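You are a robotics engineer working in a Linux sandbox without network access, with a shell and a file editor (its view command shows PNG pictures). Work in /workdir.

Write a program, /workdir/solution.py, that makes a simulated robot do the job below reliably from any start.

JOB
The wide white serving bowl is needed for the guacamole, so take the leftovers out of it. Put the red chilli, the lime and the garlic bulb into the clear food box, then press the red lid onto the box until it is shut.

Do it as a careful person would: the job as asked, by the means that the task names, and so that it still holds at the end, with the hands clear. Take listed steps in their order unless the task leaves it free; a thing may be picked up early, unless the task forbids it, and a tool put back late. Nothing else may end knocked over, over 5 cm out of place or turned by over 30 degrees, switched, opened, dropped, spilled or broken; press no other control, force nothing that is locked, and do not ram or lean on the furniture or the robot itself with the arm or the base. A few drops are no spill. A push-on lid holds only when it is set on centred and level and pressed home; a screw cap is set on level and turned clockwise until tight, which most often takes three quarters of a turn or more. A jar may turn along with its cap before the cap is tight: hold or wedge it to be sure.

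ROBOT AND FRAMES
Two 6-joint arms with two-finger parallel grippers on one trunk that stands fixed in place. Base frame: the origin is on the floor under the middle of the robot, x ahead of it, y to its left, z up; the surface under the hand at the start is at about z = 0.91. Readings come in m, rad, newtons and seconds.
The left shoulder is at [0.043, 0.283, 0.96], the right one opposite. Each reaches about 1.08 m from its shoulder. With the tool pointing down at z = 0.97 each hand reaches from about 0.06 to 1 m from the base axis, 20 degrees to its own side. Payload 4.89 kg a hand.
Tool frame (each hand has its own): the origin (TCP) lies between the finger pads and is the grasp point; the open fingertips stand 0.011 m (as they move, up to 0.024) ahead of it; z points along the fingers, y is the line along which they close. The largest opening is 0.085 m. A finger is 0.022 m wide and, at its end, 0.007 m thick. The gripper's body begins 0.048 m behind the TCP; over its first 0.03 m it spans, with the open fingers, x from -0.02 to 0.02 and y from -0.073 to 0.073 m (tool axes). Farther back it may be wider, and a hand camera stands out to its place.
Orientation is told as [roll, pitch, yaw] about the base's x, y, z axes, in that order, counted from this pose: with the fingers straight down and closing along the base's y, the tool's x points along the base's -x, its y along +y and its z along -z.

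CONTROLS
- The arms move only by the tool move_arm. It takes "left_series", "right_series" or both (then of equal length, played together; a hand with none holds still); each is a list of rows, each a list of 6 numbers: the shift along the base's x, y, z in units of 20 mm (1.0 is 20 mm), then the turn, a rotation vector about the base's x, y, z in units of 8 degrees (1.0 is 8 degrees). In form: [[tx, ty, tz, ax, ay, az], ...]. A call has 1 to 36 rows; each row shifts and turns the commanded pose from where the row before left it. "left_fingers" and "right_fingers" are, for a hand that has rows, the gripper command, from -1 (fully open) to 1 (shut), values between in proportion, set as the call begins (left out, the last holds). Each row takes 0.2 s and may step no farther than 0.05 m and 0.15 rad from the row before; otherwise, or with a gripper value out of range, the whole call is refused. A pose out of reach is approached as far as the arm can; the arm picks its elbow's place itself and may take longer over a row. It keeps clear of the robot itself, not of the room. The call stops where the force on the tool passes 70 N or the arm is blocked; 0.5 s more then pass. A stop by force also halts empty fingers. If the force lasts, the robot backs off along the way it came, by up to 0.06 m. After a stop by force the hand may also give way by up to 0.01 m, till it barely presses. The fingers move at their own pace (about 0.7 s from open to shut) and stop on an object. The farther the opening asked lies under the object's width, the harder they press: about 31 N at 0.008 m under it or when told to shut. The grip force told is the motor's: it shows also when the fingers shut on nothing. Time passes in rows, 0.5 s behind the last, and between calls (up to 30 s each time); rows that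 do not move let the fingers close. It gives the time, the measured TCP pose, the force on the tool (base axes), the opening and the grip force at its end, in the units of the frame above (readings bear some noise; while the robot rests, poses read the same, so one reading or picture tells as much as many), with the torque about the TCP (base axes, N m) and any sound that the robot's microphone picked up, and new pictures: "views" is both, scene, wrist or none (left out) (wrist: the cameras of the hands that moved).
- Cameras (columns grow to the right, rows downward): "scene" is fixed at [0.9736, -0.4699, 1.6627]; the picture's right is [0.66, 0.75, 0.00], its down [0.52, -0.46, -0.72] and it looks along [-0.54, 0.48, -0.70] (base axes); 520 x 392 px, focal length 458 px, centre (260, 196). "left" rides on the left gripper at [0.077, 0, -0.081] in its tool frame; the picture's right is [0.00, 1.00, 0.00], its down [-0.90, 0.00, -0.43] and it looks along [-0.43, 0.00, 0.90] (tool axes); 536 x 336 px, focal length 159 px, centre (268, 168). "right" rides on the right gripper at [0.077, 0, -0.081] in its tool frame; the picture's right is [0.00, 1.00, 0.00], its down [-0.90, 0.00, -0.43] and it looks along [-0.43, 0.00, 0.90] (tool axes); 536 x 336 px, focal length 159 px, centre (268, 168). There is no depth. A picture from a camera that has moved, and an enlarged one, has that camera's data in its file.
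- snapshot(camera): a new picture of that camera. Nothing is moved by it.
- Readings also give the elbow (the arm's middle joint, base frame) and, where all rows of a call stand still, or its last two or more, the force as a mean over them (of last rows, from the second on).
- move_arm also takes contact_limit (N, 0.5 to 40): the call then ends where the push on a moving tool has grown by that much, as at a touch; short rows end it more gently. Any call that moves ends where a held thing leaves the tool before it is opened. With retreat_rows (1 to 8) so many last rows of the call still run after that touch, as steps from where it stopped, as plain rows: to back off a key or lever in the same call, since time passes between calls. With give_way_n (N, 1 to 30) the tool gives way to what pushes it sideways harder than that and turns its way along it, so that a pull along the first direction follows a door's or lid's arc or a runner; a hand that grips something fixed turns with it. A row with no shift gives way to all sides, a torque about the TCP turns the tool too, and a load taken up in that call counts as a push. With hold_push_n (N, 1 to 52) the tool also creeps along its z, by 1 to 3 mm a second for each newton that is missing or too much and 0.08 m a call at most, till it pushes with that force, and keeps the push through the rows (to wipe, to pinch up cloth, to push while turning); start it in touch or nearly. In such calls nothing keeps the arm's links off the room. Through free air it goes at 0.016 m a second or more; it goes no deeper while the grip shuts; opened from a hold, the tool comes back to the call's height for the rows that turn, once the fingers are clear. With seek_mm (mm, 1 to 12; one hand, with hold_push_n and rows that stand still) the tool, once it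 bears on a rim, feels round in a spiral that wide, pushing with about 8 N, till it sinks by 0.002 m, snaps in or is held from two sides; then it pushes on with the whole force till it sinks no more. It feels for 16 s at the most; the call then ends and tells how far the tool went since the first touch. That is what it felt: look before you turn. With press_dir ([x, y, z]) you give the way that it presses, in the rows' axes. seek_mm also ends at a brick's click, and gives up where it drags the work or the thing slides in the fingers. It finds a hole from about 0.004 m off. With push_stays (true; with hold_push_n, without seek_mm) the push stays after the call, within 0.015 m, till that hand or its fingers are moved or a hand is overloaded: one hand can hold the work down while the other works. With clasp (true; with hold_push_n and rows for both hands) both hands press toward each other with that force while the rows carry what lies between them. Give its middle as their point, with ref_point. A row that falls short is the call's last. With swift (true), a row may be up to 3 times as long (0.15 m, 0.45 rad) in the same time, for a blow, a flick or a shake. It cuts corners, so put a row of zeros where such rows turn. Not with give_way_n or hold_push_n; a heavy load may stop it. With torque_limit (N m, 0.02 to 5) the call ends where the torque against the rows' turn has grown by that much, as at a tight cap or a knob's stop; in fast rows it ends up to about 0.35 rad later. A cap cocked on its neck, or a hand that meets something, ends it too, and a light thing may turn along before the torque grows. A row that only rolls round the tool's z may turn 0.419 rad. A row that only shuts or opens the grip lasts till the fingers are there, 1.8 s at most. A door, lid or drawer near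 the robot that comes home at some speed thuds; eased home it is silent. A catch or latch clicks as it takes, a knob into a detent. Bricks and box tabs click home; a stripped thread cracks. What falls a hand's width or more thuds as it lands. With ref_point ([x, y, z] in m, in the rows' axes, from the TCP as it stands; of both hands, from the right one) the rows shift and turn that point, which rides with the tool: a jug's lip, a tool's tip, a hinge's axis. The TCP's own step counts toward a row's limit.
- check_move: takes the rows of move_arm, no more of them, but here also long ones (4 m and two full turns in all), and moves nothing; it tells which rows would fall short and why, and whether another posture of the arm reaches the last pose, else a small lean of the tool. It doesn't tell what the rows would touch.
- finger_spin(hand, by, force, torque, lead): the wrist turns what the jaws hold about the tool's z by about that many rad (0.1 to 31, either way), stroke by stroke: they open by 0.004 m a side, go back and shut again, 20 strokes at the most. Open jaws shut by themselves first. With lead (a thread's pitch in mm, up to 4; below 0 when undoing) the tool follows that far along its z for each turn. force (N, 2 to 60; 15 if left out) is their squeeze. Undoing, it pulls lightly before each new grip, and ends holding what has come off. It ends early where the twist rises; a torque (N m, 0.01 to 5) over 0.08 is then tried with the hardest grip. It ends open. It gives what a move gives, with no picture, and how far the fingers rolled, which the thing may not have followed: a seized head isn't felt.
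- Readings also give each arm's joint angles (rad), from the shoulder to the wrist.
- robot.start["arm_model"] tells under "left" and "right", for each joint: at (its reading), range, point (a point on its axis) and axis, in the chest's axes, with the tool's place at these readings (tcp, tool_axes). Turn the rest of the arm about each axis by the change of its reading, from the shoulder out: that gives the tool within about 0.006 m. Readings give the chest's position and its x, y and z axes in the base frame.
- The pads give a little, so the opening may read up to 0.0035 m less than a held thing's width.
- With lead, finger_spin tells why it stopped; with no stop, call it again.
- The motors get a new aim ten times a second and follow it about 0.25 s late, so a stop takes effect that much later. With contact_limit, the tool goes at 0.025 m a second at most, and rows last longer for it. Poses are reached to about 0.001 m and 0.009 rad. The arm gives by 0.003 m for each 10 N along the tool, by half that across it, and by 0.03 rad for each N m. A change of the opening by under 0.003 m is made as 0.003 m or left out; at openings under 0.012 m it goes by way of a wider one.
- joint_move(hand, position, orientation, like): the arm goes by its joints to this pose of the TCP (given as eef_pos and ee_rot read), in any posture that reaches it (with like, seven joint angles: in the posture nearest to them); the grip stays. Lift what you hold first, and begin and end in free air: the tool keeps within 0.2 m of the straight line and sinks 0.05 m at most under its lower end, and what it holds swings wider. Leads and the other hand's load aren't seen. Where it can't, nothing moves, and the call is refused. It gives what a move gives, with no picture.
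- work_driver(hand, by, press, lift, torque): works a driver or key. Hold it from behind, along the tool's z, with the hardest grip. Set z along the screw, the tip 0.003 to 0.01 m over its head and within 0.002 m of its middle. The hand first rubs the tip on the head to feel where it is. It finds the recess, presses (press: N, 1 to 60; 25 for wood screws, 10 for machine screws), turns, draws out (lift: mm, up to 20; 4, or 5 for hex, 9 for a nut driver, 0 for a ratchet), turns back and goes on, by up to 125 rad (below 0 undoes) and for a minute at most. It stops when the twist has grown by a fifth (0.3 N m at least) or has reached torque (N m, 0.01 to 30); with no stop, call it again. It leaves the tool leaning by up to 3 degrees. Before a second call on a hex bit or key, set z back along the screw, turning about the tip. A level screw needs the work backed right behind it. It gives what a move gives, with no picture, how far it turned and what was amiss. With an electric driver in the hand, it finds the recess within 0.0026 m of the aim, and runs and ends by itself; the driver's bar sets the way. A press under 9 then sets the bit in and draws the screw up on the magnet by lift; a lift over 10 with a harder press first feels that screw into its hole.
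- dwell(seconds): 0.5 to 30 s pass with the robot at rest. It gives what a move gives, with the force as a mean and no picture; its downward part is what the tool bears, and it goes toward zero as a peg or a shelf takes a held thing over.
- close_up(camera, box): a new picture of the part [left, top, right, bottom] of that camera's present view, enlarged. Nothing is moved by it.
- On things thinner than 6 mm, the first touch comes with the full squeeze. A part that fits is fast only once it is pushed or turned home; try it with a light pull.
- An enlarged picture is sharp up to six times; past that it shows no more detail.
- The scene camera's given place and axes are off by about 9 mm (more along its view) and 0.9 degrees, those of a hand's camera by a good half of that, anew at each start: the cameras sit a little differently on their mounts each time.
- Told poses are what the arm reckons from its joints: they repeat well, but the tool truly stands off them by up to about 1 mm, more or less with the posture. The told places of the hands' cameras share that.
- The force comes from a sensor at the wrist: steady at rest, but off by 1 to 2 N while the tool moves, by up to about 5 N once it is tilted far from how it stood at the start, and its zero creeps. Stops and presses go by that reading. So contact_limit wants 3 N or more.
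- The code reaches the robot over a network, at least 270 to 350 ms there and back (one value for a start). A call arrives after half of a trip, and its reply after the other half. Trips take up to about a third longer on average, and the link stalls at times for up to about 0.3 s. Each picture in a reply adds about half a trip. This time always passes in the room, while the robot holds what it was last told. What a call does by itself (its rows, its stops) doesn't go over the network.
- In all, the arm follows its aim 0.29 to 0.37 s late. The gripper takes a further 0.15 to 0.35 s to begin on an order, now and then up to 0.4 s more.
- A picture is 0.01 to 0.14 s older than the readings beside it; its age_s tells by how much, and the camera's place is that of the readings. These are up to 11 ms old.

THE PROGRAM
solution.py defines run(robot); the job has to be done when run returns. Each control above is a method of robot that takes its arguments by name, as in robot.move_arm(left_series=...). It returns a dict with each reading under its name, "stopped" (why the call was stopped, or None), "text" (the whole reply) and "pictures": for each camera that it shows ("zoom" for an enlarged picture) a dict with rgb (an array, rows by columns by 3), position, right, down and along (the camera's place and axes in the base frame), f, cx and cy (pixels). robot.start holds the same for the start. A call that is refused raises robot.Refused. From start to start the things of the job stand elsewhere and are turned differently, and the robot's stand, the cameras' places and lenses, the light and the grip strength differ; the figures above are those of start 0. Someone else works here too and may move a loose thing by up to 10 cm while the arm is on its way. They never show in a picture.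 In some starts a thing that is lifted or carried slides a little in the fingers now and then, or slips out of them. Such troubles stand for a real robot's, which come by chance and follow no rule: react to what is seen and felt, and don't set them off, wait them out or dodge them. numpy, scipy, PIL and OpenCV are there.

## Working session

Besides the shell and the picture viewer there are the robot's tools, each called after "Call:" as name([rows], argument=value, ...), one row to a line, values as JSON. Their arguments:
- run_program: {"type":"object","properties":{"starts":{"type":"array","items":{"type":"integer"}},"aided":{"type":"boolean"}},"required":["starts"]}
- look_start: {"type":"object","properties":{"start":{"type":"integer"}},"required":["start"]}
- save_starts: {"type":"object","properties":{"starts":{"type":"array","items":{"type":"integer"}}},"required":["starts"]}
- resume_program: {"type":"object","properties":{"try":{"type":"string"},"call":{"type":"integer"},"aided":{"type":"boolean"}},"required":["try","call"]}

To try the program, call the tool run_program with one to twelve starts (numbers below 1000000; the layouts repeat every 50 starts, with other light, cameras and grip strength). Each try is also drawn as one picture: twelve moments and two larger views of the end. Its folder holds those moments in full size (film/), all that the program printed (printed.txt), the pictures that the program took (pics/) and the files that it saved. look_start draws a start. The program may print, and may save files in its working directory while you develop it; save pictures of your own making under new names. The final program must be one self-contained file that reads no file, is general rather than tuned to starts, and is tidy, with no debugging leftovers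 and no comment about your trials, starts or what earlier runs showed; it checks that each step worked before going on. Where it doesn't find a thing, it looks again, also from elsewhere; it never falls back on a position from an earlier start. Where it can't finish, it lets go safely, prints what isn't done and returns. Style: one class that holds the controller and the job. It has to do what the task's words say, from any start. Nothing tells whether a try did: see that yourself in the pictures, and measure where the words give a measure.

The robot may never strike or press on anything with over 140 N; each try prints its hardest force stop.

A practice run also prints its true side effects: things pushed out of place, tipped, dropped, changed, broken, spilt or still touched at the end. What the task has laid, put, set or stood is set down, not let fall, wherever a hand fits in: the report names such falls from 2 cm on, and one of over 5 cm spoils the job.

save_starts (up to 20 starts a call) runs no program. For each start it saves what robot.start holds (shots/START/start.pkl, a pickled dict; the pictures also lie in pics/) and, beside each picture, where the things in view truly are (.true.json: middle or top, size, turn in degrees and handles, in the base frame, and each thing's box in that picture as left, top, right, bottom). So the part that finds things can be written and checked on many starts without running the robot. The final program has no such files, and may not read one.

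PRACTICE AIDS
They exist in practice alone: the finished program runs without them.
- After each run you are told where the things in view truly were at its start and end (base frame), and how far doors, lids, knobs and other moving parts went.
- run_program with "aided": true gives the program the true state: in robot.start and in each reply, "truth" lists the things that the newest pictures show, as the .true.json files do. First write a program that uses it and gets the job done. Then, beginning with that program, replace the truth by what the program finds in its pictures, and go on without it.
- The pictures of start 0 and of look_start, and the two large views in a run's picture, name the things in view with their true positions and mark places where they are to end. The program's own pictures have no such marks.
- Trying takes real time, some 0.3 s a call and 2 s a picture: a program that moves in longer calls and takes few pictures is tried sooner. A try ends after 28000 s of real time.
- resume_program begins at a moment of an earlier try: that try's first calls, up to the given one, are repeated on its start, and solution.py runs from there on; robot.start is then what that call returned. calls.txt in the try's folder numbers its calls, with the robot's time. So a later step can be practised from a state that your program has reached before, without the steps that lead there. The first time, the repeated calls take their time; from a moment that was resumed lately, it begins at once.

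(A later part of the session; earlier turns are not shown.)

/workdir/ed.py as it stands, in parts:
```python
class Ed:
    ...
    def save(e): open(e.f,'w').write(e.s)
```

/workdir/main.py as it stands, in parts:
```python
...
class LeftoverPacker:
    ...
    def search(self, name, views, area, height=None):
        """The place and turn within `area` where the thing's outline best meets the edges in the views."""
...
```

Call:
run_program(starts=[230,231,232,233,234,235,236,237,238,239,240,241])

```text
start 230: the program ran to its end; ended at 356 s after 150 calls; force stops 0; side effects: none; picture: runs/075_start230/film.png
truly, at the start (base frame, m): chilli middle [0.644, 0.204, 0.928], turned -108.0 degrees; food box middle [0.706, -0.027, 0.94], turned -101.0 degrees; lime middle [0.615, 0.227, 0.941], turned -34.0 degrees; garlic bulb middle [0.595, 0.183, 0.948], turned -41.0 degrees; serving bowl middle [0.64, 0.2, 0.96], turned -90.0 degrees; lid middle [0.58, -0.283, 0.918], turned -90.0 degrees
truly, at the end (base frame, m): chilli middle [0.726, -0.045, 0.923], turned -104.0 degrees; food box middle [0.703, -0.037, 0.94], turned -102.0 degrees; lime middle [0.693, -0.059, 0.939], turned -12.0 degrees; garlic bulb middle [0.705, 0.0, 0.94], turned -51.0 degrees; potato masher middle [0.66, 0.57, 0.94], turned -90.0 degrees; fork middle [0.74, 0.57, 0.921], turned -90.0 degrees
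The chilli, the lime and the garlic bulb are in the box, and its lid is shut.

start 231: the program ran to its end; ended at 315 s after 135 calls; force stops 0; side effects: none; picture: runs/075_start231/film.png
truly, at the start (base frame, m): chilli middle [0.744, 0.204, 0.928], turned -108.0 degrees; food box middle [0.709, -0.062, 0.94], turned -40.0 degrees; lime middle [0.715, 0.227, 0.941], turned -34.0 degrees; garlic bulb middle [0.695, 0.183, 0.948], turned -41.0 degrees; lid middle [0.521, -0.21, 0.918], turned -90.0 degrees; serving bowl middle [0.74, 0.2, 0.96], turned -90.0 degrees; potato masher middle [0.76, 0.57, 0.94], turned -90.0 degrees
truly, at the end (base frame, m): chilli middle [0.69, -0.079, 0.922], turned 141.0 degrees; food box middle [0.706, -0.061, 0.94], turned -40.0 degrees; lime middle [0.686, -0.036, 0.938], turned -102.0 degrees; garlic bulb middle [0.736, -0.088, 0.942], turned 30.0 degrees; potato masher middle [0.76, 0.57, 0.94], turned -90.0 degrees
The chilli, the lime and the garlic bulb are in the box, and its lid is shut.

start 232: the program ran to its end; ended at 319 s after 135 calls; force stops 0; side effects: none; picture: runs/075_start232/film.png
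truly, at the start (base frame, m): chilli middle [0.694, 0.204, 0.928], turned -108.0 degrees; food box middle [0.625, -0.175, 0.94], turned 147.0 degrees; lime middle [0.665, 0.227, 0.941], turned -34.0 degrees; garlic bulb middle [0.645, 0.183, 0.948], turned -41.0 degrees
truly, at the end (base frame, m): chilli middle [0.648, -0.16, 0.922], turned -37.0 degrees; food box middle [0.63, -0.177, 0.94], turned 147.0 degrees; lime middle [0.65, -0.202, 0.937], turned 23.0 degrees; garlic bulb middle [0.607, -0.171, 0.94], turned 52.0 degrees; potato masher middle [0.71, 0.57, 0.94], turned -90.0 degrees
truly, parts that move: fourth worktop cupboard drawer slides from 0 (shut) to 340 (open) mm: 0 at the start, 0 to 0 on the way, 0 at the end; third worktop cupboard drawer slides from 0 (shut) to 340 (open) mm: 0 at the start, 0 to 0 on the way, 0 at the end
The chilli, the lime and the garlic bulb are in the box, and its lid is shut.

start 233: the program ran to its end; ended at 320 s after 146 calls; force stops 0; side effects: none; picture: runs/075_start233/film.png
truly, at the start (base frame, m): chilli middle [0.694, 0.204, 0.928], turned -108.0 degrees; food box middle [0.645, -0.028, 0.94], turned 7.0 degrees; lime middle [0.665, 0.227, 0.941], turned -34.0 degrees; garlic bulb middle [0.645, 0.183, 0.948], turned -41.0 degrees; serving bowl middle [0.69, 0.2, 0.96], turned -90.0 degrees; lid middle [0.494, -0.21, 0.918], turned -90.0 degrees
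truly, at the end (base frame, m): chilli middle [0.646, -0.051, 0.922], turned -167.0 degrees; food box middle [0.64, -0.029, 0.94], turned 8.0 degrees; lime middle [0.611, -0.027, 0.937], turned 97.0 degrees; garlic bulb middle [0.665, -0.018, 0.94], turned -88.0 degrees; potato masher middle [0.71, 0.57, 0.94], turned -90.0 degrees
The lid slipped out of the fingers.
The chilli, the lime and the garlic bulb are in the box, and its lid is shut.

start 234: the program ran to its end; ended at 315 s after 142 calls; force stops 0; side effects: none; picture: runs/075_start234/film.png
truly, at the start (base frame, m): chilli middle [0.644, 0.254, 0.928], turned -108.0 degrees; food box middle [0.479, -0.146, 0.94], turned 70.0 degrees; lime middle [0.615, 0.277, 0.941], turned -34.0 degrees; garlic bulb middle [0.595, 0.233, 0.948], turned -41.0 degrees; lid middle [0.627, -0.16, 0.918], turned -90.0 degrees
truly, at the end (base frame, m): chilli middle [0.501, -0.153, 0.921], turned -107.0 degrees; food box middle [0.479, -0.144, 0.94], turned 71.0 degrees; lime middle [0.461, -0.173, 0.938], turned -45.0 degrees; garlic bulb middle [0.479, -0.121, 0.94], turned -26.0 degrees; potato masher middle [0.66, 0.62, 0.94], turned -90.0 degrees; fork middle [0.74, 0.62, 0.921], turned -90.0 degrees; serving bowl middle [0.64, 0.25, 0.96], turned -90.0 degrees
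The chilli, the lime and the garlic bulb are in the box, and its lid is shut.

start 235: the program ran to its end; ended at 319 s after 135 calls; force stops 0; side effects: none; picture: runs/075_start235/film.png
truly, at the start (base frame, m): chilli middle [0.744, 0.254, 0.928], turned -108.0 degrees; food box middle [0.659, -0.156, 0.94], turned -3.0 degrees; lime middle [0.715, 0.277, 0.941], turned -34.0 degrees; garlic bulb middle [0.695, 0.233, 0.948], turned -41.0 degrees; serving bowl middle [0.74, 0.25, 0.96], turned -90.0 degrees; lid middle [0.509, -0.16, 0.918], turned -90.0 degrees
truly, at the end (base frame, m): chilli middle [0.661, -0.18, 0.921], turned -177.0 degrees; food box middle [0.659, -0.156, 0.94], turned -3.0 degrees; lime middle [0.624, -0.151, 0.937], turned 67.0 degrees; garlic bulb middle [0.677, -0.15, 0.94], turned -138.0 degrees; potato masher middle [0.76, 0.62, 0.94], turned -90.0 degrees
truly, parts that move: third worktop cupboard drawer slides from 0 (shut) to 340 (open) mm: 0 at the start, 0 to 0 on the way, 0 at the end; fourth worktop cupboard drawer slides from 0 (shut) to 340 (open) mm: 0 at the start, 0 to 0 on the way, 0 at the end
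The chilli, the lime and the garlic bulb are in the box, and its lid is shut.

start 236: the program ran to its end; ended at 359 s after 146 calls; force stops 0; side effects: none; picture: runs/075_start236/film.png
truly, at the start (base frame, m): chilli middle [0.694, 0.204, 0.928], turned -108.0 degrees; food box middle [0.722, -0.152, 0.94], turned 96.0 degrees; lime middle [0.665, 0.227, 0.941], turned -34.0 degrees; garlic bulb middle [0.645, 0.183, 0.948], turned -41.0 degrees; lid middle [0.63, -0.373, 0.918], turned -90.0 degrees; serving bowl middle [0.69, 0.2, 0.96], turned -90.0 degrees
truly, at the end (base frame, m): chilli middle [0.748, -0.147, 0.92], turned -79.0 degrees; food box middle [0.724, -0.151, 0.94], turned 97.0 degrees; lime middle [0.723, -0.186, 0.937], turned -2.0 degrees; garlic bulb middle [0.715, -0.131, 0.94], turned 5.0 degrees; potato masher middle [0.71, 0.57, 0.94], turned -90.0 degrees
truly, parts that move: fourth worktop cupboard drawer slides from 0 (shut) to 340 (open) mm: 0 at the start, 0 to 0 on the way, 0 at the end; third worktop cupboard drawer slides from 0 (shut) to 340 (open) mm: 0 at the start, 0 to 0 on the way, 0 at the end
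The chilli, the lime and the garlic bulb are in the box, and its lid is shut.

start 237: the program ran to its end; ended at 311 s after 135 calls; force stops 0; side effects: none; picture: runs/075_start237/film.png
truly, at the start (base frame, m): chilli middle [0.694, 0.154, 0.928], turned -108.0 degrees; food box middle [0.509, -0.086, 0.94], turned 20.0 degrees; lime middle [0.665, 0.177, 0.941], turned -34.0 degrees; garlic bulb middle [0.645, 0.133, 0.948], turned -41.0 degrees; lid middle [0.71, -0.26, 0.918], turned -90.0 degrees; serving bowl middle [0.69, 0.15, 0.96], turned -90.0 degrees; black phone middle [0.828, -0.304, 0.914], turned -85.0 degrees
truly, at the end (base frame, m): chilli middle [0.501, -0.116, 0.922], turned -163.0 degrees; food box middle [0.497, -0.091, 0.94], turned 20.0 degrees; lime middle [0.474, -0.093, 0.937], turned -64.0 degrees; garlic bulb middle [0.523, -0.08, 0.94], turned -103.0 degrees; potato masher middle [0.71, 0.52, 0.94], turned -90.0 degrees
The chilli, the lime and the garlic bulb are in the box, and its lid is shut.

start 238: the program ran to its end; ended at 366 s after 157 calls; force stops 0; side effects: none; picture: runs/075_start238/film.png
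truly, at the start (base frame, m): chilli middle [0.694, 0.254, 0.928], turned -108.0 degrees; food box middle [0.468, -0.132, 0.94], turned 97.0 degrees; lime middle [0.665, 0.277, 0.941], turned -34.0 degrees; garlic bulb middle [0.645, 0.233, 0.948], turned -41.0 degrees; serving bowl middle [0.69, 0.25, 0.96], turned -90.0 degrees; lid middle [0.63, -0.216, 0.918], turned -90.0 degrees
truly, at the end (base frame, m): chilli middle [0.49, -0.127, 0.921], turned -74.0 degrees; food box middle [0.47, -0.131, 0.94], turned 98.0 degrees; lime middle [0.468, -0.169, 0.937], turned 149.0 degrees; garlic bulb middle [0.465, -0.113, 0.943], turned -28.0 degrees; potato masher middle [0.71, 0.62, 0.94], turned -90.0 degrees
truly, parts that move: fourth worktop cupboard drawer slides from 0 (shut) to 340 (open) mm: 0 at the start, 0 to 0 on the way, 0 at the end; third worktop cupboard drawer slides from 0 (shut) to 340 (open) mm: 0 at the start, 0 to 0 on the way, 0 at the end
The chilli, the lime and the garlic bulb are in the box, and its lid is shut.

start 239: the program ran to its end; ended at 306 s after 135 calls; force stops 0; side effects: none; picture: runs/075_start239/film.png
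truly, at the start (base frame, m): chilli middle [0.694, 0.254, 0.928], turned -108.0 degrees; food box middle [0.549, -0.051, 0.94], turned 13.0 degrees; lime middle [0.665, 0.277, 0.941], turned -34.0 degrees; garlic bulb middle [0.645, 0.233, 0.948], turned -41.0 degrees; serving bowl middle [0.69, 0.25, 0.96], turned -90.0 degrees; lid middle [0.63, -0.242, 0.918], turned -90.0 degrees
truly, at the end (base frame, m): chilli middle [0.556, -0.075, 0.921], turned -165.0 degrees; food box middle [0.549, -0.051, 0.94], turned 13.0 degrees; lime middle [0.514, -0.054, 0.938], turned 106.0 degrees; garlic bulb middle [0.584, -0.046, 0.943], turned 58.0 degrees; potato masher middle [0.71, 0.62, 0.94], turned -90.0 degrees
The chilli, the lime and the garlic bulb are in the box, and its lid is shut.

start 240: the program ran to its end; ended at 334 s after 150 calls; force stops 0; side effects: none; picture: runs/075_start240/film.png
truly, at the start (base frame, m): chilli middle [0.694, 0.204, 0.928], turned -108.0 degrees; food box middle [0.468, 0.134, 0.94], turned 85.0 degrees; lime middle [0.665, 0.227, 0.941], turned -34.0 degrees; garlic bulb middle [0.645, 0.183, 0.948], turned -41.0 degrees; lid middle [0.512, -0.21, 0.918], turned -90.0 degrees; serving bowl middle [0.69, 0.2, 0.96], turned -90.0 degrees; potato masher middle [0.71, 0.57, 0.94], turned -90.0 degrees
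truly, at the end (base frame, m): chilli middle [0.488, 0.14, 0.923], turned -82.0 degrees; food box middle [0.468, 0.134, 0.94], turned 85.0 degrees; lime middle [0.456, 0.098, 0.937], turned -53.0 degrees; garlic bulb middle [0.467, 0.154, 0.944], turned -34.0 degrees; potato masher middle [0.71, 0.57, 0.94], turned -90.0 degrees
The chilli, the lime and the garlic bulb are in the box, and its lid is shut.

start 241: the program ran to its end; ended at 307 s after 135 calls; force stops 0; side effects: none; picture: runs/075_start241/film.png
truly, at the start (base frame, m): chilli middle [0.694, 0.154, 0.928], turned -108.0 degrees; food box middle [0.484, -0.071, 0.94], turned -36.0 degrees; lime middle [0.665, 0.177, 0.941], turned -34.0 degrees; garlic bulb middle [0.645, 0.133, 0.948], turned -41.0 degrees; lid middle [0.588, -0.26, 0.918], turned -90.0 degrees; serving bowl middle [0.69, 0.15, 0.96], turned -90.0 degrees
truly, at the end (base frame, m): chilli middle [0.502, -0.054, 0.921], turned -35.0 degrees; food box middle [0.485, -0.072, 0.94], turned -35.0 degrees; lime middle [0.513, -0.098, 0.94], turned -134.0 degrees; garlic bulb middle [0.471, -0.069, 0.94], turned 35.0 degrees; potato masher middle [0.71, 0.52, 0.94], turned -90.0 degrees
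The chilli, the lime and the garlic bulb are in the box, and its lid is shut.
```

```bash
cd /workdir && ls runs/075_start230 runs/075_start230/film; tail -4 runs/075_start230/calls.txt | cut -c1-300; ls runs/075_start230/pics | tail -6; python3 -c "
from PIL import Image; import glob
for f in sorted(glob.glob('runs/075_start230/film/*.png'))[-3:]: print(f, Image.open(f).size)"
```

```text
runs/075_start230:
calls.txt
film
film.png
pics
printed.txt
solution.py

runs/075_start230/film:
00_0s.png
01_20s.png
02_49s.png
03_70s.png
04_92s.png
05_120s.png
06_153s.png
07_188s.png
08_222s.png
09_265s.png
10_316s.png
11_356s.png
147 342.5 s close_up
148 349.3 s move_arm
149 351.1 s move_arm
150 355.4 s move_arm
170_right.json
170_right.png
177_zoom.json
177_zoom.png
179_zoom.json
179_zoom.png
runs/075_start230/film/09_265s.png (640, 400)
runs/075_start230/film/10_316s.png (640, 400)
runs/075_start230/film/11_356s.png (640, 400)
```

```bash
cd /workdir && cat > dev/ends.py <<'EOF'
import sys,glob
from PIL import Image, ImageDraw
run=sys.argv[1]; ds=sorted(glob.glob(f'runs/{run}_start*'))
W,H=480,362
M=Image.new('RGB',(W*4,H*((len(ds)+3)//4)))
for i,d in enumerate(ds):
    im=Image.open(sorted(glob.glob(d+'/film/*.png'))[-1]).convert('RGB').crop((54,0,586,400)).resize((W,H),Image.LANCZOS)
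    ImageDraw.Draw(im).text((4,4),d.split('start')[-1],fill='white')
    M.paste(im,(W*(i%4),H*(i//4)))
M.save(f'dev/ends_{run}.png')
EOF
python3 dev/ends.py 075
```

```text
(no output)
```

View /workdir/dev/ends_075.png

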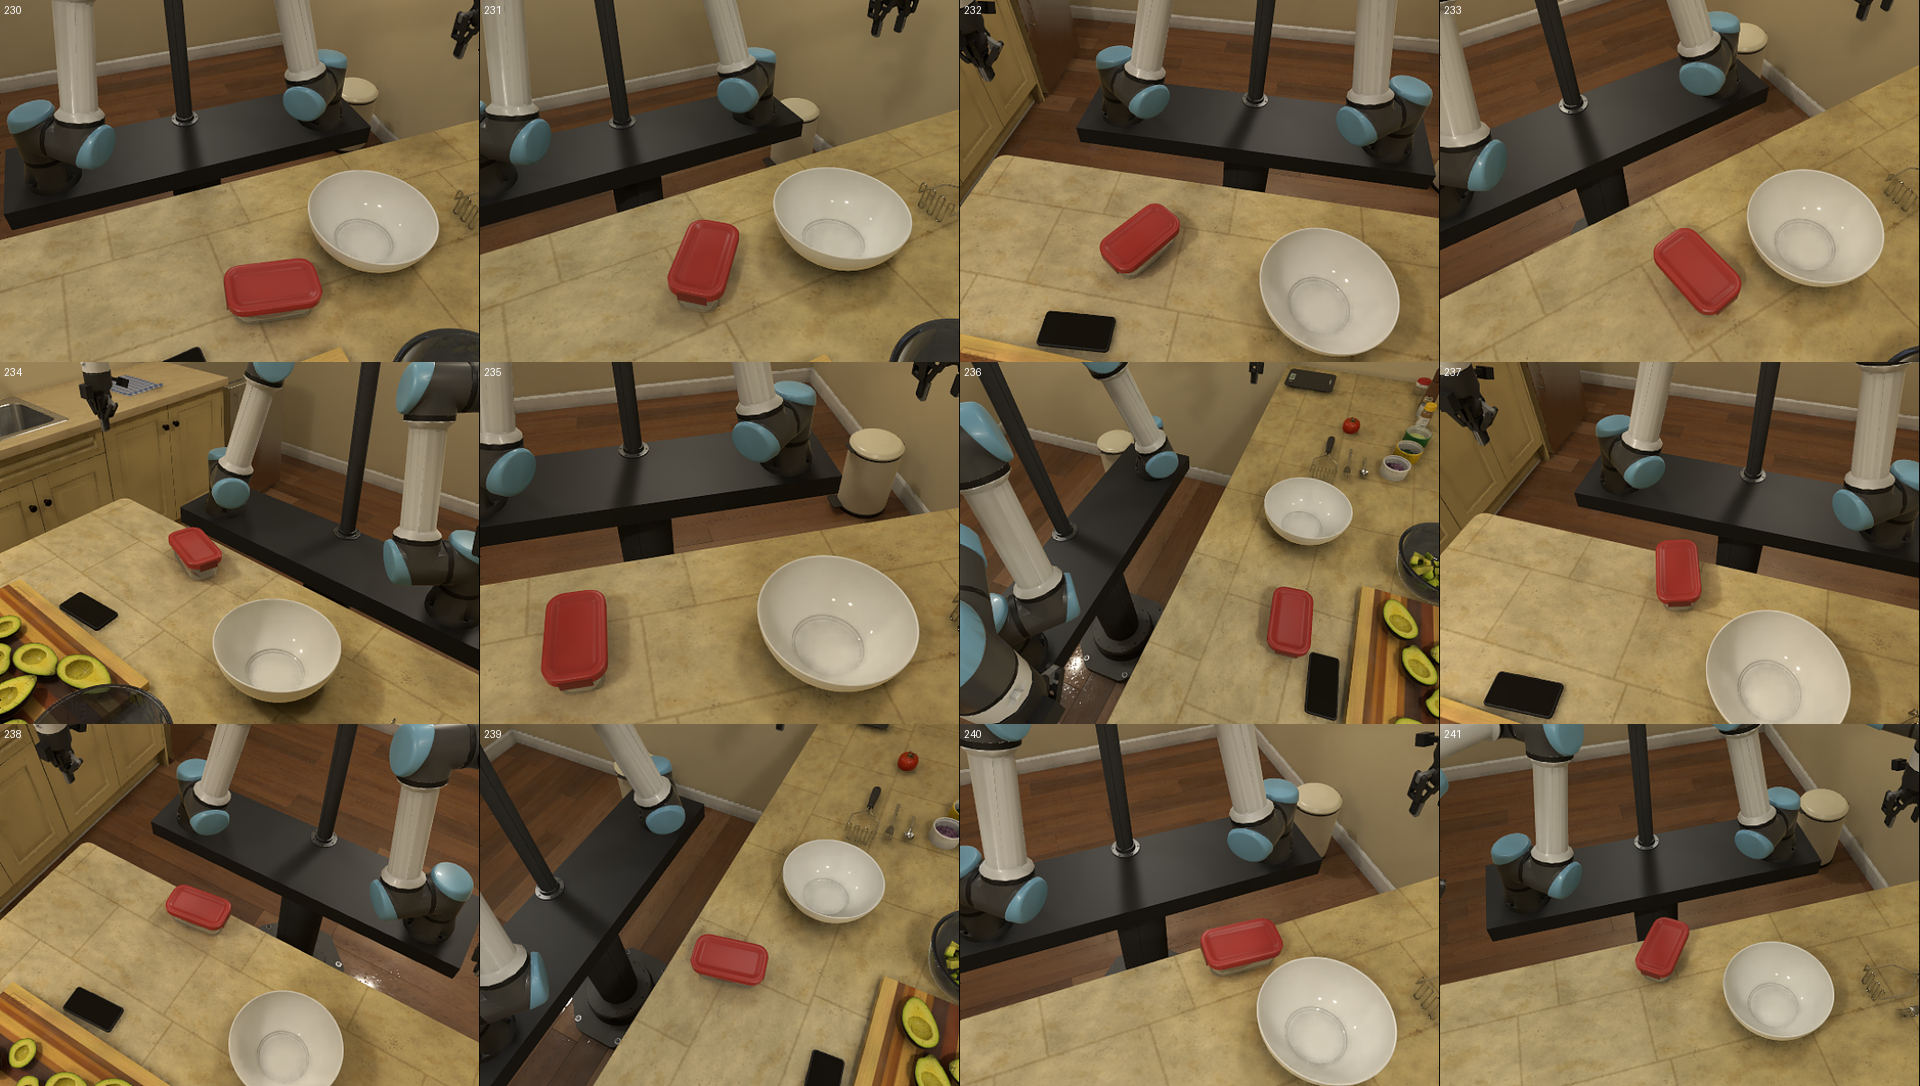

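Call:
run_program(starts=[242,243,244,245,246,247,248,249,250,251,252,253])

```text
start 242: the program ran to its end; ended at 291 s after 135 calls; force stops 0; side effects: none; picture: runs/076_start242/film.png
truly, at the start (base frame, m): chilli middle [0.694, 0.254, 0.928], turned -108.0 degrees; food box middle [0.643, 0.018, 0.94], turned 27.0 degrees; lime middle [0.665, 0.277, 0.941], turned -34.0 degrees; garlic bulb middle [0.645, 0.233, 0.948], turned -41.0 degrees; serving bowl middle [0.69, 0.25, 0.96], turned -90.0 degrees; lid middle [0.63, -0.195, 0.918], turned -90.0 degrees
truly, at the end (base frame, m): chilli middle [0.646, -0.006, 0.922], turned -146.0 degrees; food box middle [0.633, 0.013, 0.94], turned 28.0 degrees; lime middle [0.61, 0.007, 0.937], turned -67.0 degrees; garlic bulb middle [0.655, 0.029, 0.945], turned -169.0 degrees; potato masher middle [0.71, 0.62, 0.94], turned -90.0 degrees
The chilli, the lime and the garlic bulb are in the box, and its lid is shut.

start 243: the program ran to its end; ended at 329 s after 137 calls; force stops 0; side effects: none; picture: runs/076_start243/film.png
truly, at the start (base frame, m): chilli middle [0.644, 0.154, 0.928], turned -108.0 degrees; food box middle [0.743, -0.103, 0.94], turned 74.0 degrees; lime middle [0.615, 0.177, 0.941], turned -34.0 degrees; garlic bulb middle [0.595, 0.133, 0.948], turned -41.0 degrees; serving bowl middle [0.64, 0.15, 0.96], turned -90.0 degrees; lid middle [0.522, -0.26, 0.918], turned -90.0 degrees
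truly, at the end (base frame, m): chilli middle [0.764, -0.115, 0.922], turned -98.0 degrees; food box middle [0.741, -0.112, 0.94], turned 74.0 degrees; lime middle [0.729, -0.136, 0.937], turned -19.0 degrees; garlic bulb middle [0.741, -0.083, 0.94], turned -23.0 degrees; potato masher middle [0.66, 0.52, 0.94], turned -90.0 degrees; fork middle [0.74, 0.52, 0.921], turned -90.0 degrees
The chilli, the lime and the garlic bulb are in the box, and its lid is shut.

start 244: the program ran to its end; ended at 306 s after 135 calls; force stops 0; side effects: none; picture: runs/076_start244/film.png
truly, at the start (base frame, m): chilli middle [0.644, 0.204, 0.928], turned -108.0 degrees; food box middle [0.443, -0.111, 0.94], turned 112.0 degrees; lime middle [0.615, 0.227, 0.941], turned -34.0 degrees; garlic bulb middle [0.595, 0.183, 0.948], turned -41.0 degrees; lid middle [0.58, -0.396, 0.918], turned -90.0 degrees; black phone middle [0.778, -0.254, 0.914], turned -85.0 degrees; serving bowl middle [0.64, 0.2, 0.96], turned -90.0 degrees
truly, at the end (base frame, m): chilli middle [0.423, -0.126, 0.921], turned 117.0 degrees; food box middle [0.443, -0.111, 0.94], turned 112.0 degrees; lime middle [0.435, -0.078, 0.937], turned 56.0 degrees; garlic bulb middle [0.458, -0.127, 0.94], turned -164.0 degrees; potato masher middle [0.66, 0.57, 0.94], turned -90.0 degrees; fork middle [0.74, 0.57, 0.921], turned -90.0 degrees
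The chilli, the lime and the garlic bulb are in the box, and its lid is shut.

start 245: the program ran to its end; ended at 366 s after 146 calls; force stops 0; side effects: none; picture: runs/076_start245/film.png
truly, at the start (base frame, m): chilli middle [0.694, 0.154, 0.928], turned -108.0 degrees; food box middle [0.77, -0.101, 0.94], turned 93.0 degrees; lime middle [0.665, 0.177, 0.941], turned -34.0 degrees; garlic bulb middle [0.645, 0.133, 0.948], turned -41.0 degrees; lid middle [0.63, -0.231, 0.918], turned -90.0 degrees; serving bowl middle [0.69, 0.15, 0.96], turned -90.0 degrees
truly, at the end (base frame, m): chilli middle [0.793, -0.1, 0.922], turned -77.0 degrees; food box middle [0.772, -0.105, 0.94], turned 94.0 degrees; lime middle [0.767, -0.135, 0.938], turned -6.0 degrees; garlic bulb middle [0.764, -0.085, 0.94], turned -32.0 degrees; potato masher middle [0.71, 0.52, 0.94], turned -90.0 degrees
The chilli, the lime and the garlic bulb are in the box, and its lid is shut.

start 246: the program ran to its end; ended at 316 s after 135 calls; force stops 0; side effects: none; picture: runs/076_start246/film.png
truly, at the start (base frame, m): chilli middle [0.694, 0.204, 0.928], turned -108.0 degrees; food box middle [0.689, -0.079, 0.94], turned -59.0 degrees; lime middle [0.665, 0.227, 0.941], turned -34.0 degrees; garlic bulb middle [0.645, 0.183, 0.948], turned -41.0 degrees; serving bowl middle [0.69, 0.2, 0.96], turned -90.0 degrees; lid middle [0.506, -0.21, 0.918], turned -90.0 degrees; potato masher middle [0.71, 0.57, 0.94], turned -90.0 degrees; fork middle [0.79, 0.57, 0.921], turned -90.0 degrees
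truly, at the end (base frame, m): chilli middle [0.661, -0.076, 0.921], turned 120.0 degrees; food box middle [0.684, -0.068, 0.94], turned -59.0 degrees; lime middle [0.677, -0.046, 0.937], turned -145.0 degrees; garlic bulb middle [0.711, -0.099, 0.94], turned -152.0 degrees; potato masher middle [0.71, 0.57, 0.94], turned -90.0 degrees
The chilli, the lime and the garlic bulb are in the box, and its lid is shut.

start 247: the program ran to its end; ended at 309 s after 142 calls; force stops 0; side effects: chilli broken; picture: runs/076_start247/film.png
truly, at the start (base frame, m): chilli middle [0.744, 0.204, 0.928], turned -108.0 degrees; food box middle [0.538, -0.003, 0.94], turned -94.0 degrees; lime middle [0.715, 0.227, 0.941], turned -34.0 degrees; garlic bulb middle [0.695, 0.183, 0.948], turned -41.0 degrees; serving bowl middle [0.74, 0.2, 0.96], turned -90.0 degrees; lid middle [0.598, -0.21, 0.918], turned -90.0 degrees
truly, at the end (base frame, m): chilli middle [0.562, -0.008, 0.921], turned -87.0 degrees; food box middle [0.54, -0.01, 0.94], turned -95.0 degrees; lime middle [0.532, -0.037, 0.938], turned -15.0 degrees; garlic bulb middle [0.535, 0.014, 0.94], turned -24.0 degrees; potato masher middle [0.76, 0.57, 0.94], turned -90.0 degrees
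truly, parts that move: third worktop cupboard drawer slides from 0 (shut) to 340 (open) mm: 0 at the start, 0 to 0 on the way, 0 at the end; fourth worktop cupboard drawer slides from 0 (shut) to 340 (open) mm: 0 at the start, 0 to 0 on the way, 0 at the end
The chilli, the lime and the garlic bulb are in the box, and its lid is shut.

start 248: the program ran to its end; ended at 308 s after 135 calls; force stops 0; side effects: none; picture: runs/076_start248/film.png
truly, at the start (base frame, m): chilli middle [0.694, 0.204, 0.928], turned -108.0 degrees; food box middle [0.657, -0.081, 0.94], turned 30.0 degrees; lime middle [0.665, 0.227, 0.941], turned -34.0 degrees; garlic bulb middle [0.645, 0.183, 0.948], turned -41.0 degrees; serving bowl middle [0.69, 0.2, 0.96], turned -90.0 degrees; lid middle [0.63, -0.368, 0.918], turned -90.0 degrees; black phone middle [0.828, -0.254, 0.914], turned -85.0 degrees
truly, at the end (base frame, m): chilli middle [0.672, -0.101, 0.921], turned -146.0 degrees; food box middle [0.658, -0.081, 0.94], turned 30.0 degrees; lime middle [0.627, -0.095, 0.938], turned 115.0 degrees; garlic bulb middle [0.683, -0.066, 0.943], turned 94.0 degrees; potato masher middle [0.71, 0.57, 0.94], turned -90.0 degrees
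The chilli, the lime and the garlic bulb are in the box, and its lid is shut.

start 249: the program ran to its end; ended at 318 s after 135 calls; force stops 0; side effects: none; picture: runs/076_start249/film.png
truly, at the start (base frame, m): chilli middle [0.694, 0.204, 0.928], turned -108.0 degrees; food box middle [0.648, -0.111, 0.94], turned 105.0 degrees; lime middle [0.665, 0.227, 0.941], turned -34.0 degrees; garlic bulb middle [0.645, 0.183, 0.948], turned -41.0 degrees; lid middle [0.63, -0.326, 0.918], turned -90.0 degrees
truly, at the end (base frame, m): chilli middle [0.67, -0.103, 0.923], turned -71.0 degrees; food box middle [0.648, -0.111, 0.94], turned 105.0 degrees; lime middle [0.65, -0.141, 0.938], turned -159.0 degrees; garlic bulb middle [0.634, -0.078, 0.942], turned 7.0 degrees; potato masher middle [0.71, 0.57, 0.94], turned -90.0 degrees
truly, parts that move: third worktop cupboard drawer slides from 0 (shut) to 340 (open) mm: 0 at the start, 0 to 0 on the way, 0 at the end; fourth worktop cupboard drawer slides from 0 (shut) to 340 (open) mm: 0 at the start, 0 to 0 on the way, 0 at the end
The chilli, the lime and the garlic bulb are in the box, and its lid is shut.

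start 250: the program ran to its end; ended at 330 s after 142 calls; force stops 0; side effects: none; picture: runs/076_start250/film.png
truly, at the start (base frame, m): chilli middle [0.694, 0.204, 0.928], turned -108.0 degrees; food box middle [0.652, -0.096, 0.94], turned 95.0 degrees; lime middle [0.665, 0.227, 0.941], turned -34.0 degrees; garlic bulb middle [0.645, 0.183, 0.948], turned -41.0 degrees; lid middle [0.63, -0.341, 0.918], turned -90.0 degrees; serving bowl middle [0.69, 0.2, 0.96], turned -90.0 degrees
truly, at the end (base frame, m): chilli middle [0.68, -0.104, 0.922], turned -86.0 degrees; food box middle [0.656, -0.104, 0.94], turned 96.0 degrees; lime middle [0.652, -0.13, 0.937], turned -153.0 degrees; garlic bulb middle [0.645, -0.073, 0.94], turned 0.0 degrees; potato masher middle [0.71, 0.57, 0.94], turned -90.0 degrees
The chilli, the lime and the garlic bulb are in the box, and its lid is shut.

start 251: the program ran to its end; ended at 336 s after 146 calls; force stops 0; side effects: none; picture: runs/076_start251/film.png
truly, at the start (base frame, m): chilli middle [0.694, 0.154, 0.928], turned -108.0 degrees; food box middle [0.706, -0.121, 0.94], turned 54.0 degrees; lime middle [0.665, 0.177, 0.941], turned -34.0 degrees; garlic bulb middle [0.645, 0.133, 0.948], turned -41.0 degrees; lid middle [0.63, -0.355, 0.918], turned -90.0 degrees; serving bowl middle [0.69, 0.15, 0.96], turned -90.0 degrees; black phone middle [0.828, -0.304, 0.914], turned -85.0 degrees
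truly, at the end (base frame, m): chilli middle [0.721, -0.138, 0.921], turned -119.0 degrees; food box middle [0.701, -0.127, 0.94], turned 55.0 degrees; lime middle [0.682, -0.144, 0.937], turned -43.0 degrees; garlic bulb middle [0.713, -0.096, 0.94], turned -42.0 degrees; potato masher middle [0.71, 0.52, 0.94], turned -90.0 degrees
The lid slipped out of the fingers.
The chilli, the lime and the garlic bulb are in the box, and its lid is shut.

start 252: the program ran to its end; ended at 304 s after 135 calls; force stops 0; side effects: none; picture: runs/076_start252/film.png
truly, at the start (base frame, m): chilli middle [0.644, 0.204, 0.928], turned -108.0 degrees; food box middle [0.488, -0.173, 0.94], turned -56.0 degrees; lime middle [0.615, 0.227, 0.941], turned -34.0 degrees; garlic bulb middle [0.595, 0.183, 0.948], turned -41.0 degrees; lid middle [0.58, -0.391, 0.918], turned -90.0 degrees; serving bowl middle [0.64, 0.2, 0.96], turned -90.0 degrees
truly, at the end (base frame, m): chilli middle [0.473, -0.19, 0.921], turned 132.0 degrees; food box middle [0.49, -0.173, 0.94], turned -55.0 degrees; lime middle [0.473, -0.141, 0.938], turned 27.0 degrees; garlic bulb middle [0.505, -0.19, 0.943], turned -178.0 degrees; potato masher middle [0.66, 0.57, 0.94], turned -90.0 degrees; fork middle [0.74, 0.57, 0.921], turned -90.0 degrees; tomato middle [0.72, 0.769, 0.935], turned -90.0 degrees; lid middle [0.49, -0.173, 0.969], turned -55.0 degrees
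The chilli, the lime and the garlic bulb are in the box, and its lid is shut.

start 253: the program ran to its end; ended at 411 s after 169 calls; force stops 0; side effects: none; picture: runs/076_start253/film.png
truly, at the start (base frame, m): chilli middle [0.744, 0.254, 0.928], turned -108.0 degrees; food box middle [0.826, -0.013, 0.94], turned 91.0 degrees; lime middle [0.715, 0.277, 0.941], turned -34.0 degrees; garlic bulb middle [0.695, 0.233, 0.948], turned -41.0 degrees; lid middle [0.582, -0.16, 0.918], turned -90.0 degrees
truly, at the end (base frame, m): chilli middle [0.85, -0.02, 0.922], turned -84.0 degrees; food box middle [0.827, -0.022, 0.94], turned 92.0 degrees; lime middle [0.822, -0.046, 0.937], turned -5.0 degrees; garlic bulb middle [0.82, 0.008, 0.945], turned -20.0 degrees; potato masher middle [0.76, 0.62, 0.94], turned -90.0 degrees
truly, parts that move: fourth worktop cupboard drawer slides from 0 (shut) to 340 (open) mm: 0 at the start, 0 to 0 on the way, 0 at the end; third worktop cupboard drawer slides from 0 (shut) to 340 (open) mm: 0 at the start, 0 to 0 on the way, 0 at the end
The chilli, the lime and the garlic bulb are in the box, and its lid is shut.
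```

View /workdir/runs/076_start247/film.png

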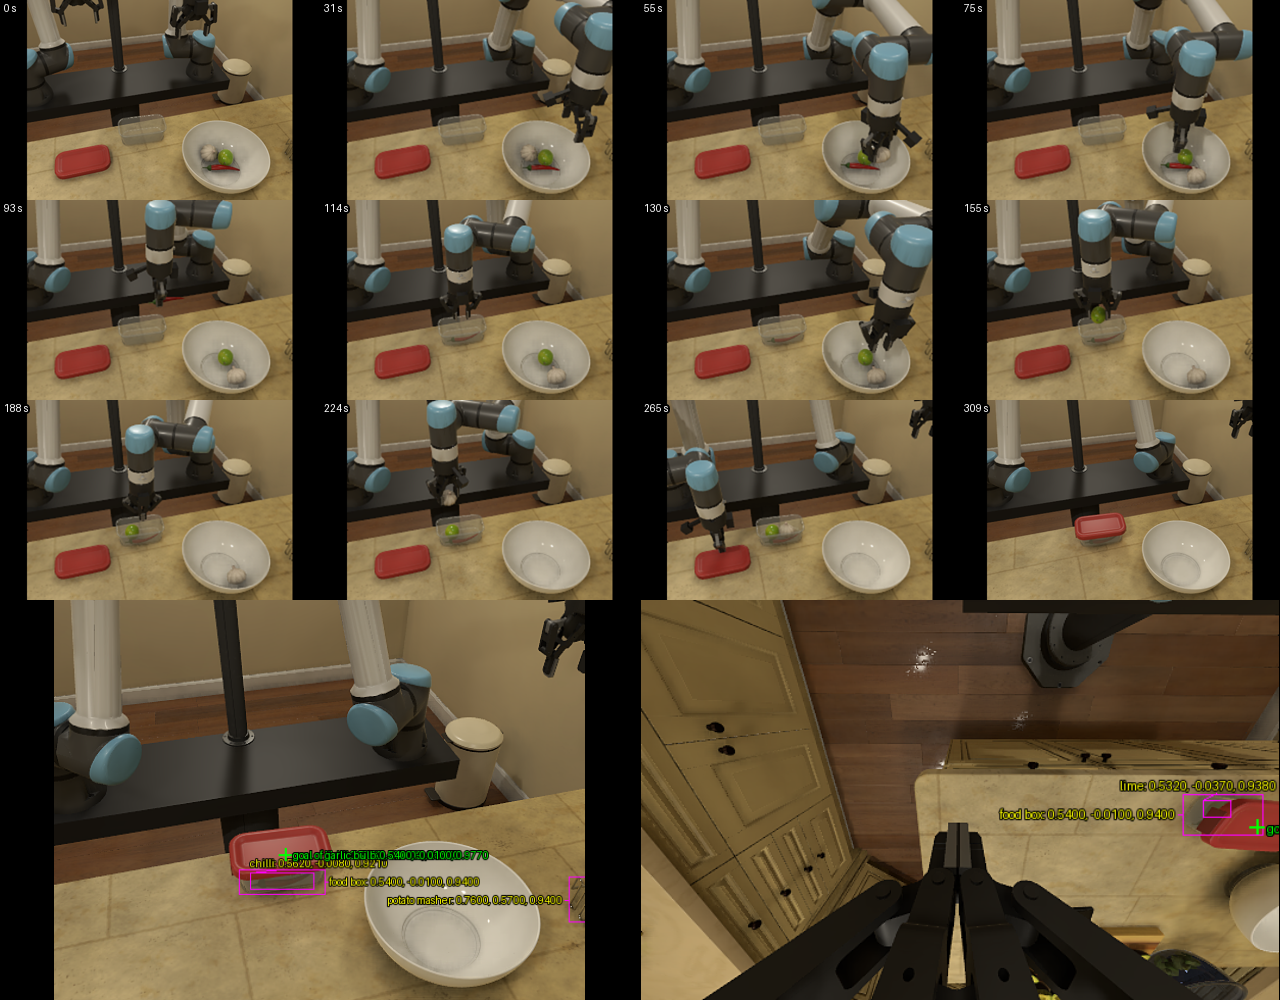

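```bash
cd /workdir && cat runs/076_start247/calls.txt | awk '{printf "%s:%s:%s ", $1,$2,substr($4,1,2)}'; echo; cat runs/076_start247/printed.txt; ls runs/076_start247/pics | grep png | tr '\n' ' '; grep -l "broken" runs/*/printed.txt 2>/dev/null | head
```

```text
1:3.0:mo 2:3.3:sn 3:3.8:sn 4:7.0:mo 5:7.3:sn 6:7.8:sn 7:11.1:mo 8:11.4:sn 9:11.9:sn 10:18.9:mo 11:19.2:cl 12:19.7:cl 13:31.2:mo 14:34.9:mo 15:35.2:cl 16:40.1:mo 17:42.8:mo 18:44.3:mo 19:45.4:mo 20:47.1:mo 21:49.8:mo 22:55.5:mo 23:60.6:mo 24:62.1:mo 25:64.6:mo 26:66.5:mo 27:66.8:cl 28:67.4:cl 29:74.8:mo 30:75.1:cl 31:80.0:mo 32:82.7:mo 33:84.4:mo 34:85.5:mo 35:87.6:mo 36:90.3:mo 37:93.0:mo 38:94.1:mo 39:94.4:cl 40:94.9:cl 41:95.4:cl 42:97.9:mo 43:98.2:cl 44:102.5:mo 45:104.0:mo 46:106.3:mo 47:108.0:mo 48:108.3:cl 49:108.8:cl 50:114.0:mo 51:118.7:mo 52:121.2:mo 53:122.3:mo 54:124.2:mo 55:126.1:mo 56:126.5:cl 57:126.9:cl 58:130.4:mo 59:130.8:cl 60:131.3:cl 61:134.4:mo 62:134.7:cl 63:139.6:mo 64:142.3:mo 65:143.8:mo 66:144.9:mo 67:147.1:mo 68:150.0:mo 69:155.3:mo 70:156.4:mo 71:156.8:cl 72:157.2:cl 73:158.2:cl 74:162.8:mo 75:163.2:cl 76:167.8:mo 77:169.3:mo 78:171.7:mo 79:173.5:mo 80:173.8:cl 81:174.3:cl 82:177.8:mo 83:181.9:mo 84:185.4:mo 85:186.5:mo 86:188.4:mo 87:190.1:mo 88:190.4:cl 89:190.9:cl 90:194.2:mo 91:194.5:cl 92:195.1:cl 93:200.1:mo 94:200.4:cl 95:205.3:mo 96:208.0:mo 97:209.5:mo 98:210.6:mo 99:212.3:mo 100:215.0:mo 101:223.4:mo 102:224.5:mo 103:224.8:cl 104:225.3:cl 105:226.2:cl 106:230.5:mo 107:230.8:cl 108:234.7:mo 109:236.2:mo 110:238.3:mo 111:240.2:mo 112:240.6:cl 113:241.1:cl 114:246.9:mo 115:250.6:mo 116:250.9:cl 117:256.1:mo 118:256.4:sn 119:258.2:mo 120:260.7:mo 121:263.7:mo 122:265.4:mo 123:269.1:mo 124:269.4:sn 125:271.5:mo 126:272.6:mo 127:274.1:mo 128:275.6:mo 129:277.3:mo 130:277.6:cl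 131:282.6:mo 132:285.7:mo 133:287.8:mo 134:288.9:mo 135:290.4:mo 136:291.7:mo 137:292.0:cl 138:295.0:mo 139:295.3:cl 140:301.8:mo 141:303.5:mo 142:308.8:mo 
The chilli, the lime and the garlic bulb are in the box, and its lid is shut.
000_left.png 000_right.png 000_scene.png 002_left.png 003_right.png 006_left.png 007_right.png 009_left.png 010_right.png 013_zoom.png 014_zoom.png 018_zoom.png 035_zoom.png 036_zoom.png 039_zoom.png 051_zoom.png 052_zoom.png 053_zoom.png 055_zoom.png 062_zoom.png 063_zoom.png 072_zoom.png 073_zoom.png 076_zoom.png 077_zoom.png 079_zoom.png 091_zoom.png 092_zoom.png 093_zoom.png 095_zoom.png 101_zoom.png 102_zoom.png 111_zoom.png 112_zoom.png 114_zoom.png 115_zoom.png 118_zoom.png 129_zoom.png 130_zoom.png 131_zoom.png 133_zoom.png 139_zoom.png 140_zoom.png 143_zoom.png 146_right.png 153_right.png 159_zoom.png 167_zoom.png 169_zoom.png 
```

```bash
cd /workdir && cat > solution.py <<'EOF'
def run(robot):
    s = robot.start
    print({k: s.get(k) for k in ("t", "left_eef_pos", "left_ee_rot", "left_width", "left_finger_force", "left_contact_force", "stopped")})
    print([l for l in s["text"].splitlines() if l.startswith("heard")])
EOF
```

```text
(no output)
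```

Call:
resume_program(try="076_start247", call=34)

```text
start 247: the program ran to its end; ended at 86 s after 0 calls; force stops 0; side effects: none; picture: runs/077_start247/film.png
truly, at the start (base frame, m): chilli middle [0.744, 0.204, 0.928], turned -108.0 degrees; food box middle [0.538, -0.003, 0.94], turned -94.0 degrees; lime middle [0.715, 0.227, 0.941], turned -34.0 degrees; garlic bulb middle [0.695, 0.183, 0.948], turned -41.0 degrees; serving bowl middle [0.74, 0.2, 0.96], turned -90.0 degrees; lid middle [0.598, -0.21, 0.918], turned -90.0 degrees
truly, at the end (base frame, m): chilli middle [0.739, 0.2, 0.931], turned -114.0 degrees; food box middle [0.538, -0.003, 0.94], turned -94.0 degrees; lime middle [0.714, 0.226, 0.942], turned -33.0 degrees; garlic bulb middle [0.782, 0.224, 0.948], turned 147.0 degrees; serving bowl middle [0.74, 0.2, 0.96], turned -90.0 degrees; third worktop cupboard drawer middle [0.685, 0.11, 0.761], slid to 0.0 (shut 0.0, open 0.34); big avocado half middle [1.014, -0.053, 0.955], turned 103.0 degrees; blue glass mixing bowl middle [1.107, 0.131, 0.964], turned -90.0 degrees; potato masher middle [0.76, 0.57, 0.94], turned -90.0 degrees; lid middle [0.598, -0.21, 0.918], turned -90.0 degrees; second worktop cupboard drawer middle [0.685, 0.585, 0.761], slid to 0.0 (shut 0.0, open 0.34)
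truly, parts that move: third worktop cupboard drawer slides from 0 (shut) to 340 (open) mm: 0 at the start, 0 to 0 on the way, 0 at the end; fourth worktop cupboard drawer slides from 0 (shut) to 340 (open) mm: 0 at the start, 0 to 0 on the way, 0 at the end; second worktop cupboard drawer slides from 0 (shut) to 340 (open) mm: 0 at the start, 0 to 0 on the way, 0 at the end
{'t': 85.5, 'left_eef_pos': [0.7278, 0.176, 0.944], 'left_ee_rot': [0.0, 0.002, 1.143], 'left_width': 0.0204, 'left_finger_force': 0.1, 'left_contact_force': [-0.1, 0.4, 0.6], 'stopped': None}
[]
```

Call:
resume_program(try="076_start247", call=35)

```text
start 247: the program ran to its end; ended at 88 s after 0 calls; force stops 0; side effects: chilli broken; chilli is still touched; picture: runs/078_start247/film.png
truly, at the start (base frame, m): chilli middle [0.744, 0.204, 0.928], turned -108.0 degrees; food box middle [0.538, -0.003, 0.94], turned -94.0 degrees; lime middle [0.715, 0.227, 0.941], turned -34.0 degrees; garlic bulb middle [0.695, 0.183, 0.948], turned -41.0 degrees; serving bowl middle [0.74, 0.2, 0.96], turned -90.0 degrees; lid middle [0.598, -0.21, 0.918], turned -90.0 degrees
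truly, at the end (base frame, m): chilli middle [0.739, 0.2, 0.931], turned -114.0 degrees; food box middle [0.538, -0.003, 0.94], turned -94.0 degrees; lime middle [0.714, 0.226, 0.942], turned -33.0 degrees; garlic bulb middle [0.782, 0.224, 0.948], turned 147.0 degrees; serving bowl middle [0.74, 0.2, 0.96], turned -90.0 degrees; third worktop cupboard drawer middle [0.685, 0.11, 0.761], slid to 0.0 (shut 0.0, open 0.34); blue glass mixing bowl middle [1.107, 0.131, 0.964], turned -90.0 degrees; potato masher middle [0.76, 0.57, 0.94], turned -90.0 degrees; lid middle [0.598, -0.21, 0.918], turned -90.0 degrees
truly, parts that move: third worktop cupboard drawer slides from 0 (shut) to 340 (open) mm: 0 at the start, 0 to 0 on the way, 0 at the end
{'t': 87.6, 'left_eef_pos': [0.728, 0.1756, 0.9441], 'left_ee_rot': [-0.003, 0.002, 1.14], 'left_width': 0.0141, 'left_finger_force': 18.5, 'left_contact_force': [1.7, -0.9, 0.3], 'stopped': None}
[]
```

```bash
cd /workdir && cat > dev/sq.py <<'EOF'
import sys,glob,re
import numpy as np
food=sys.argv[1]
rows=[]
for pat in sys.argv[2:]:
  for d in sorted(glob.glob(f'runs/{pat}*')):
    try: L=open(d+'/log.txt').read().splitlines()
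    except: continue
    for i,l in enumerate(L):
        if l.startswith('> pick ('+food):
            pg=[x for x in L[:i] if x.startswith('  = plan_grasp '+food)][-1]
            w=re.search(r' width=([\d.]+)',pg)[1]
            seq=[];last=None
            for x in L[i+1:]:
                if x.startswith('  = pick'): break
                m=re.search(r'#\d+ t=([\d.]+) . rows=(\d+) .* w=([\d.]+)/([\d.-]+)',x)
                if m:
                    seq.append((int(m[2]),float(m[3])*1000,float(m[4]),None if last is None else round(float(m[1])-last,1))); last=float(m[1])
            k=[j for j,s in enumerate(seq) if s[0]==1]
            if k: rows.append((max(s[2] for s in seq[k[0]:]),d[5:],w,' '.join(f"{s[1]:.1f}/{s[2]}({s[3]})" for s in seq[k[0]:])))
rows.sort()
print(len(rows), np.percentile([r[0] for r in rows],[0,10,25,50,75,90,100]))
for r in rows[:6]+rows[len(rows)//2-3:len(rows)//2+3]+rows[-14:]: print(*r[1:])
EOF
python3 dev/sq.py chilli 05 06 07; ls *.md notes* dev/*.md 2>/dev/null; ls dev
```

```text
141 [ 4.6  8.4 10.9 14.3 18.7 20.2 24.1]
056_start1 0.0170 20.3/0.1(1.6) 20.3/0.0(1.1) 12.8/0.0(2.5) 12.8/0.0(1.2) 11.6/4.6(1.8) 11.6/4.5(1.2) 11.3/4.0(2.8)
065_start108 0.0170 20.0/0.0(1.6) 20.0/0.0(1.1) 13.3/5.7(1.6) 13.3/5.2(2.8)
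061_start0 0.0170 20.0/0.0(1.4) 20.0/0.0(1.2) 12.4/5.8(1.5) 12.8/5.6(2.8)
056_start1 0.0170 20.3/0.0(1.6) 20.3/0.2(1.1) 14.5/6.1(2.2) 13.3/0.1(2.4) 33.1/0.1(1.6) 33.1/0.0(1.2)
062_start32 0.0170 19.6/0.1(1.5) 19.6/0.0(1.1) 14.0/6.3(1.5) 13.7/4.9(2.7)
065_start111 0.0170 20.0/0.0(1.6) 20.0/0.1(1.1) 13.6/6.3(1.6) 13.6/6.4(2.8)
073_start164 0.0170 20.1/0.1(1.5) 20.1/0.1(1.2) 16.3/13.7(1.5) 16.0/13.5(2.8)
068_start111 0.0170 20.0/0.2(1.6) 20.0/0.2(1.1) 15.2/13.9(1.6) 13.6/8.7(2.7)
062_start30 0.0170 19.8/0.0(1.5) 19.8/0.0(1.1) 12.8/13.8(1.6) 12.8/14.1(2.7)
073_start158 0.0170 20.1/0.0(1.5) 20.1/0.1(1.1) 15.8/14.3(1.7) 15.8/14.2(2.8)
068_start122 0.0170 19.6/0.1(1.6) 19.6/0.0(1.2) 14.8/14.6(1.4) 14.8/14.7(2.9)
060_start16 0.0170 19.9/0.1(1.5) 19.9/0.0(1.2) 16.8/14.8(1.4) 16.4/13.1(2.7)
065_start107 0.0170 20.0/0.1(1.6) 20.0/0.1(1.1) 16.0/20.3(1.6) 15.3/17.2(2.8)
070_start129 0.0170 20.0/0.0(1.5) 20.0/0.1(1.0) 14.8/20.4(1.5) 14.8/19.5(2.6)
074_start170 0.0170 20.1/0.1(1.6) 20.1/0.0(1.3) 15.2/20.4(1.7) 15.2/18.6(2.8)
061_start15 0.0170 19.6/0.1(1.5) 19.6/0.1(1.2) 15.1/20.6(2.1) 14.8/19.9(2.6)
065_start114 0.0170 19.9/0.1(1.5) 19.9/0.1(1.2) 14.4/20.6(2.3) 14.0/18.5(2.8)
070_start137 0.0170 20.1/0.0(1.5) 20.1/0.1(1.2) 15.6/20.8(1.6) 15.6/21.0(2.7)
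069_start123 0.0170 20.1/0.1(1.6) 20.1/0.1(1.3) 14.9/21.4(1.7) 14.9/20.2(2.8)
065_start106 0.0170 20.1/0.2(1.6) 20.1/0.0(1.2) 15.6/21.5(1.6) 14.8/18.2(2.8)
064_start141 0.0170 19.6/0.0(1.6) 19.6/0.0(1.1) 15.7/21.8(1.6) 15.1/18.8(2.7)
074_start176 0.0170 19.5/0.0(1.6) 19.5/0.2(1.2) 14.0/22.0(1.7) 14.0/20.6(2.7)
070_start130 0.0170 19.7/0.1(1.5) 19.7/0.1(1.2) 15.1/22.5(1.6) 14.3/20.4(2.8)
060_start4 0.0170 20.2/0.1(1.7) 20.2/0.1(1.1) 15.1/23.0(1.6) 14.8/21.9(2.8)
062_start31 0.0170 19.5/0.0(1.6) 19.5/0.0(1.1) 15.2/22.9(1.5) 15.2/23.1(2.8)
060_start3 0.0170 19.5/0.0(1.5) 19.5/0.1(1.1) 16.1/24.1(1.5) 15.1/21.5(2.7)
M.pkl
P.pkl
base.py
chillierr.py
droptest.py
ends.py
ends_075.png
gdbg.py
graspcmp.py
gre.py
gre2.py
gstat.py
gz.py
gz2.py
landings.pkl
landings.py
lastlook.py
lidonly.py
nudgetest.py
over.py
pinchtest.py
spotdbg.py
sq.py
stale.py
t1.py
t10.py
t11.py
t12.py
t13.py
t14.py
t15.py
t16.py
t17.py
t18.py
t19.py
t2.py
t3.py
t4.py
t5.py
t6.py
t7.py
t8.py
t9.py
tc.py
toltest.py
tuckdbg.py
tuckre.py
vis.py
wrap.py
wraplines.py
```

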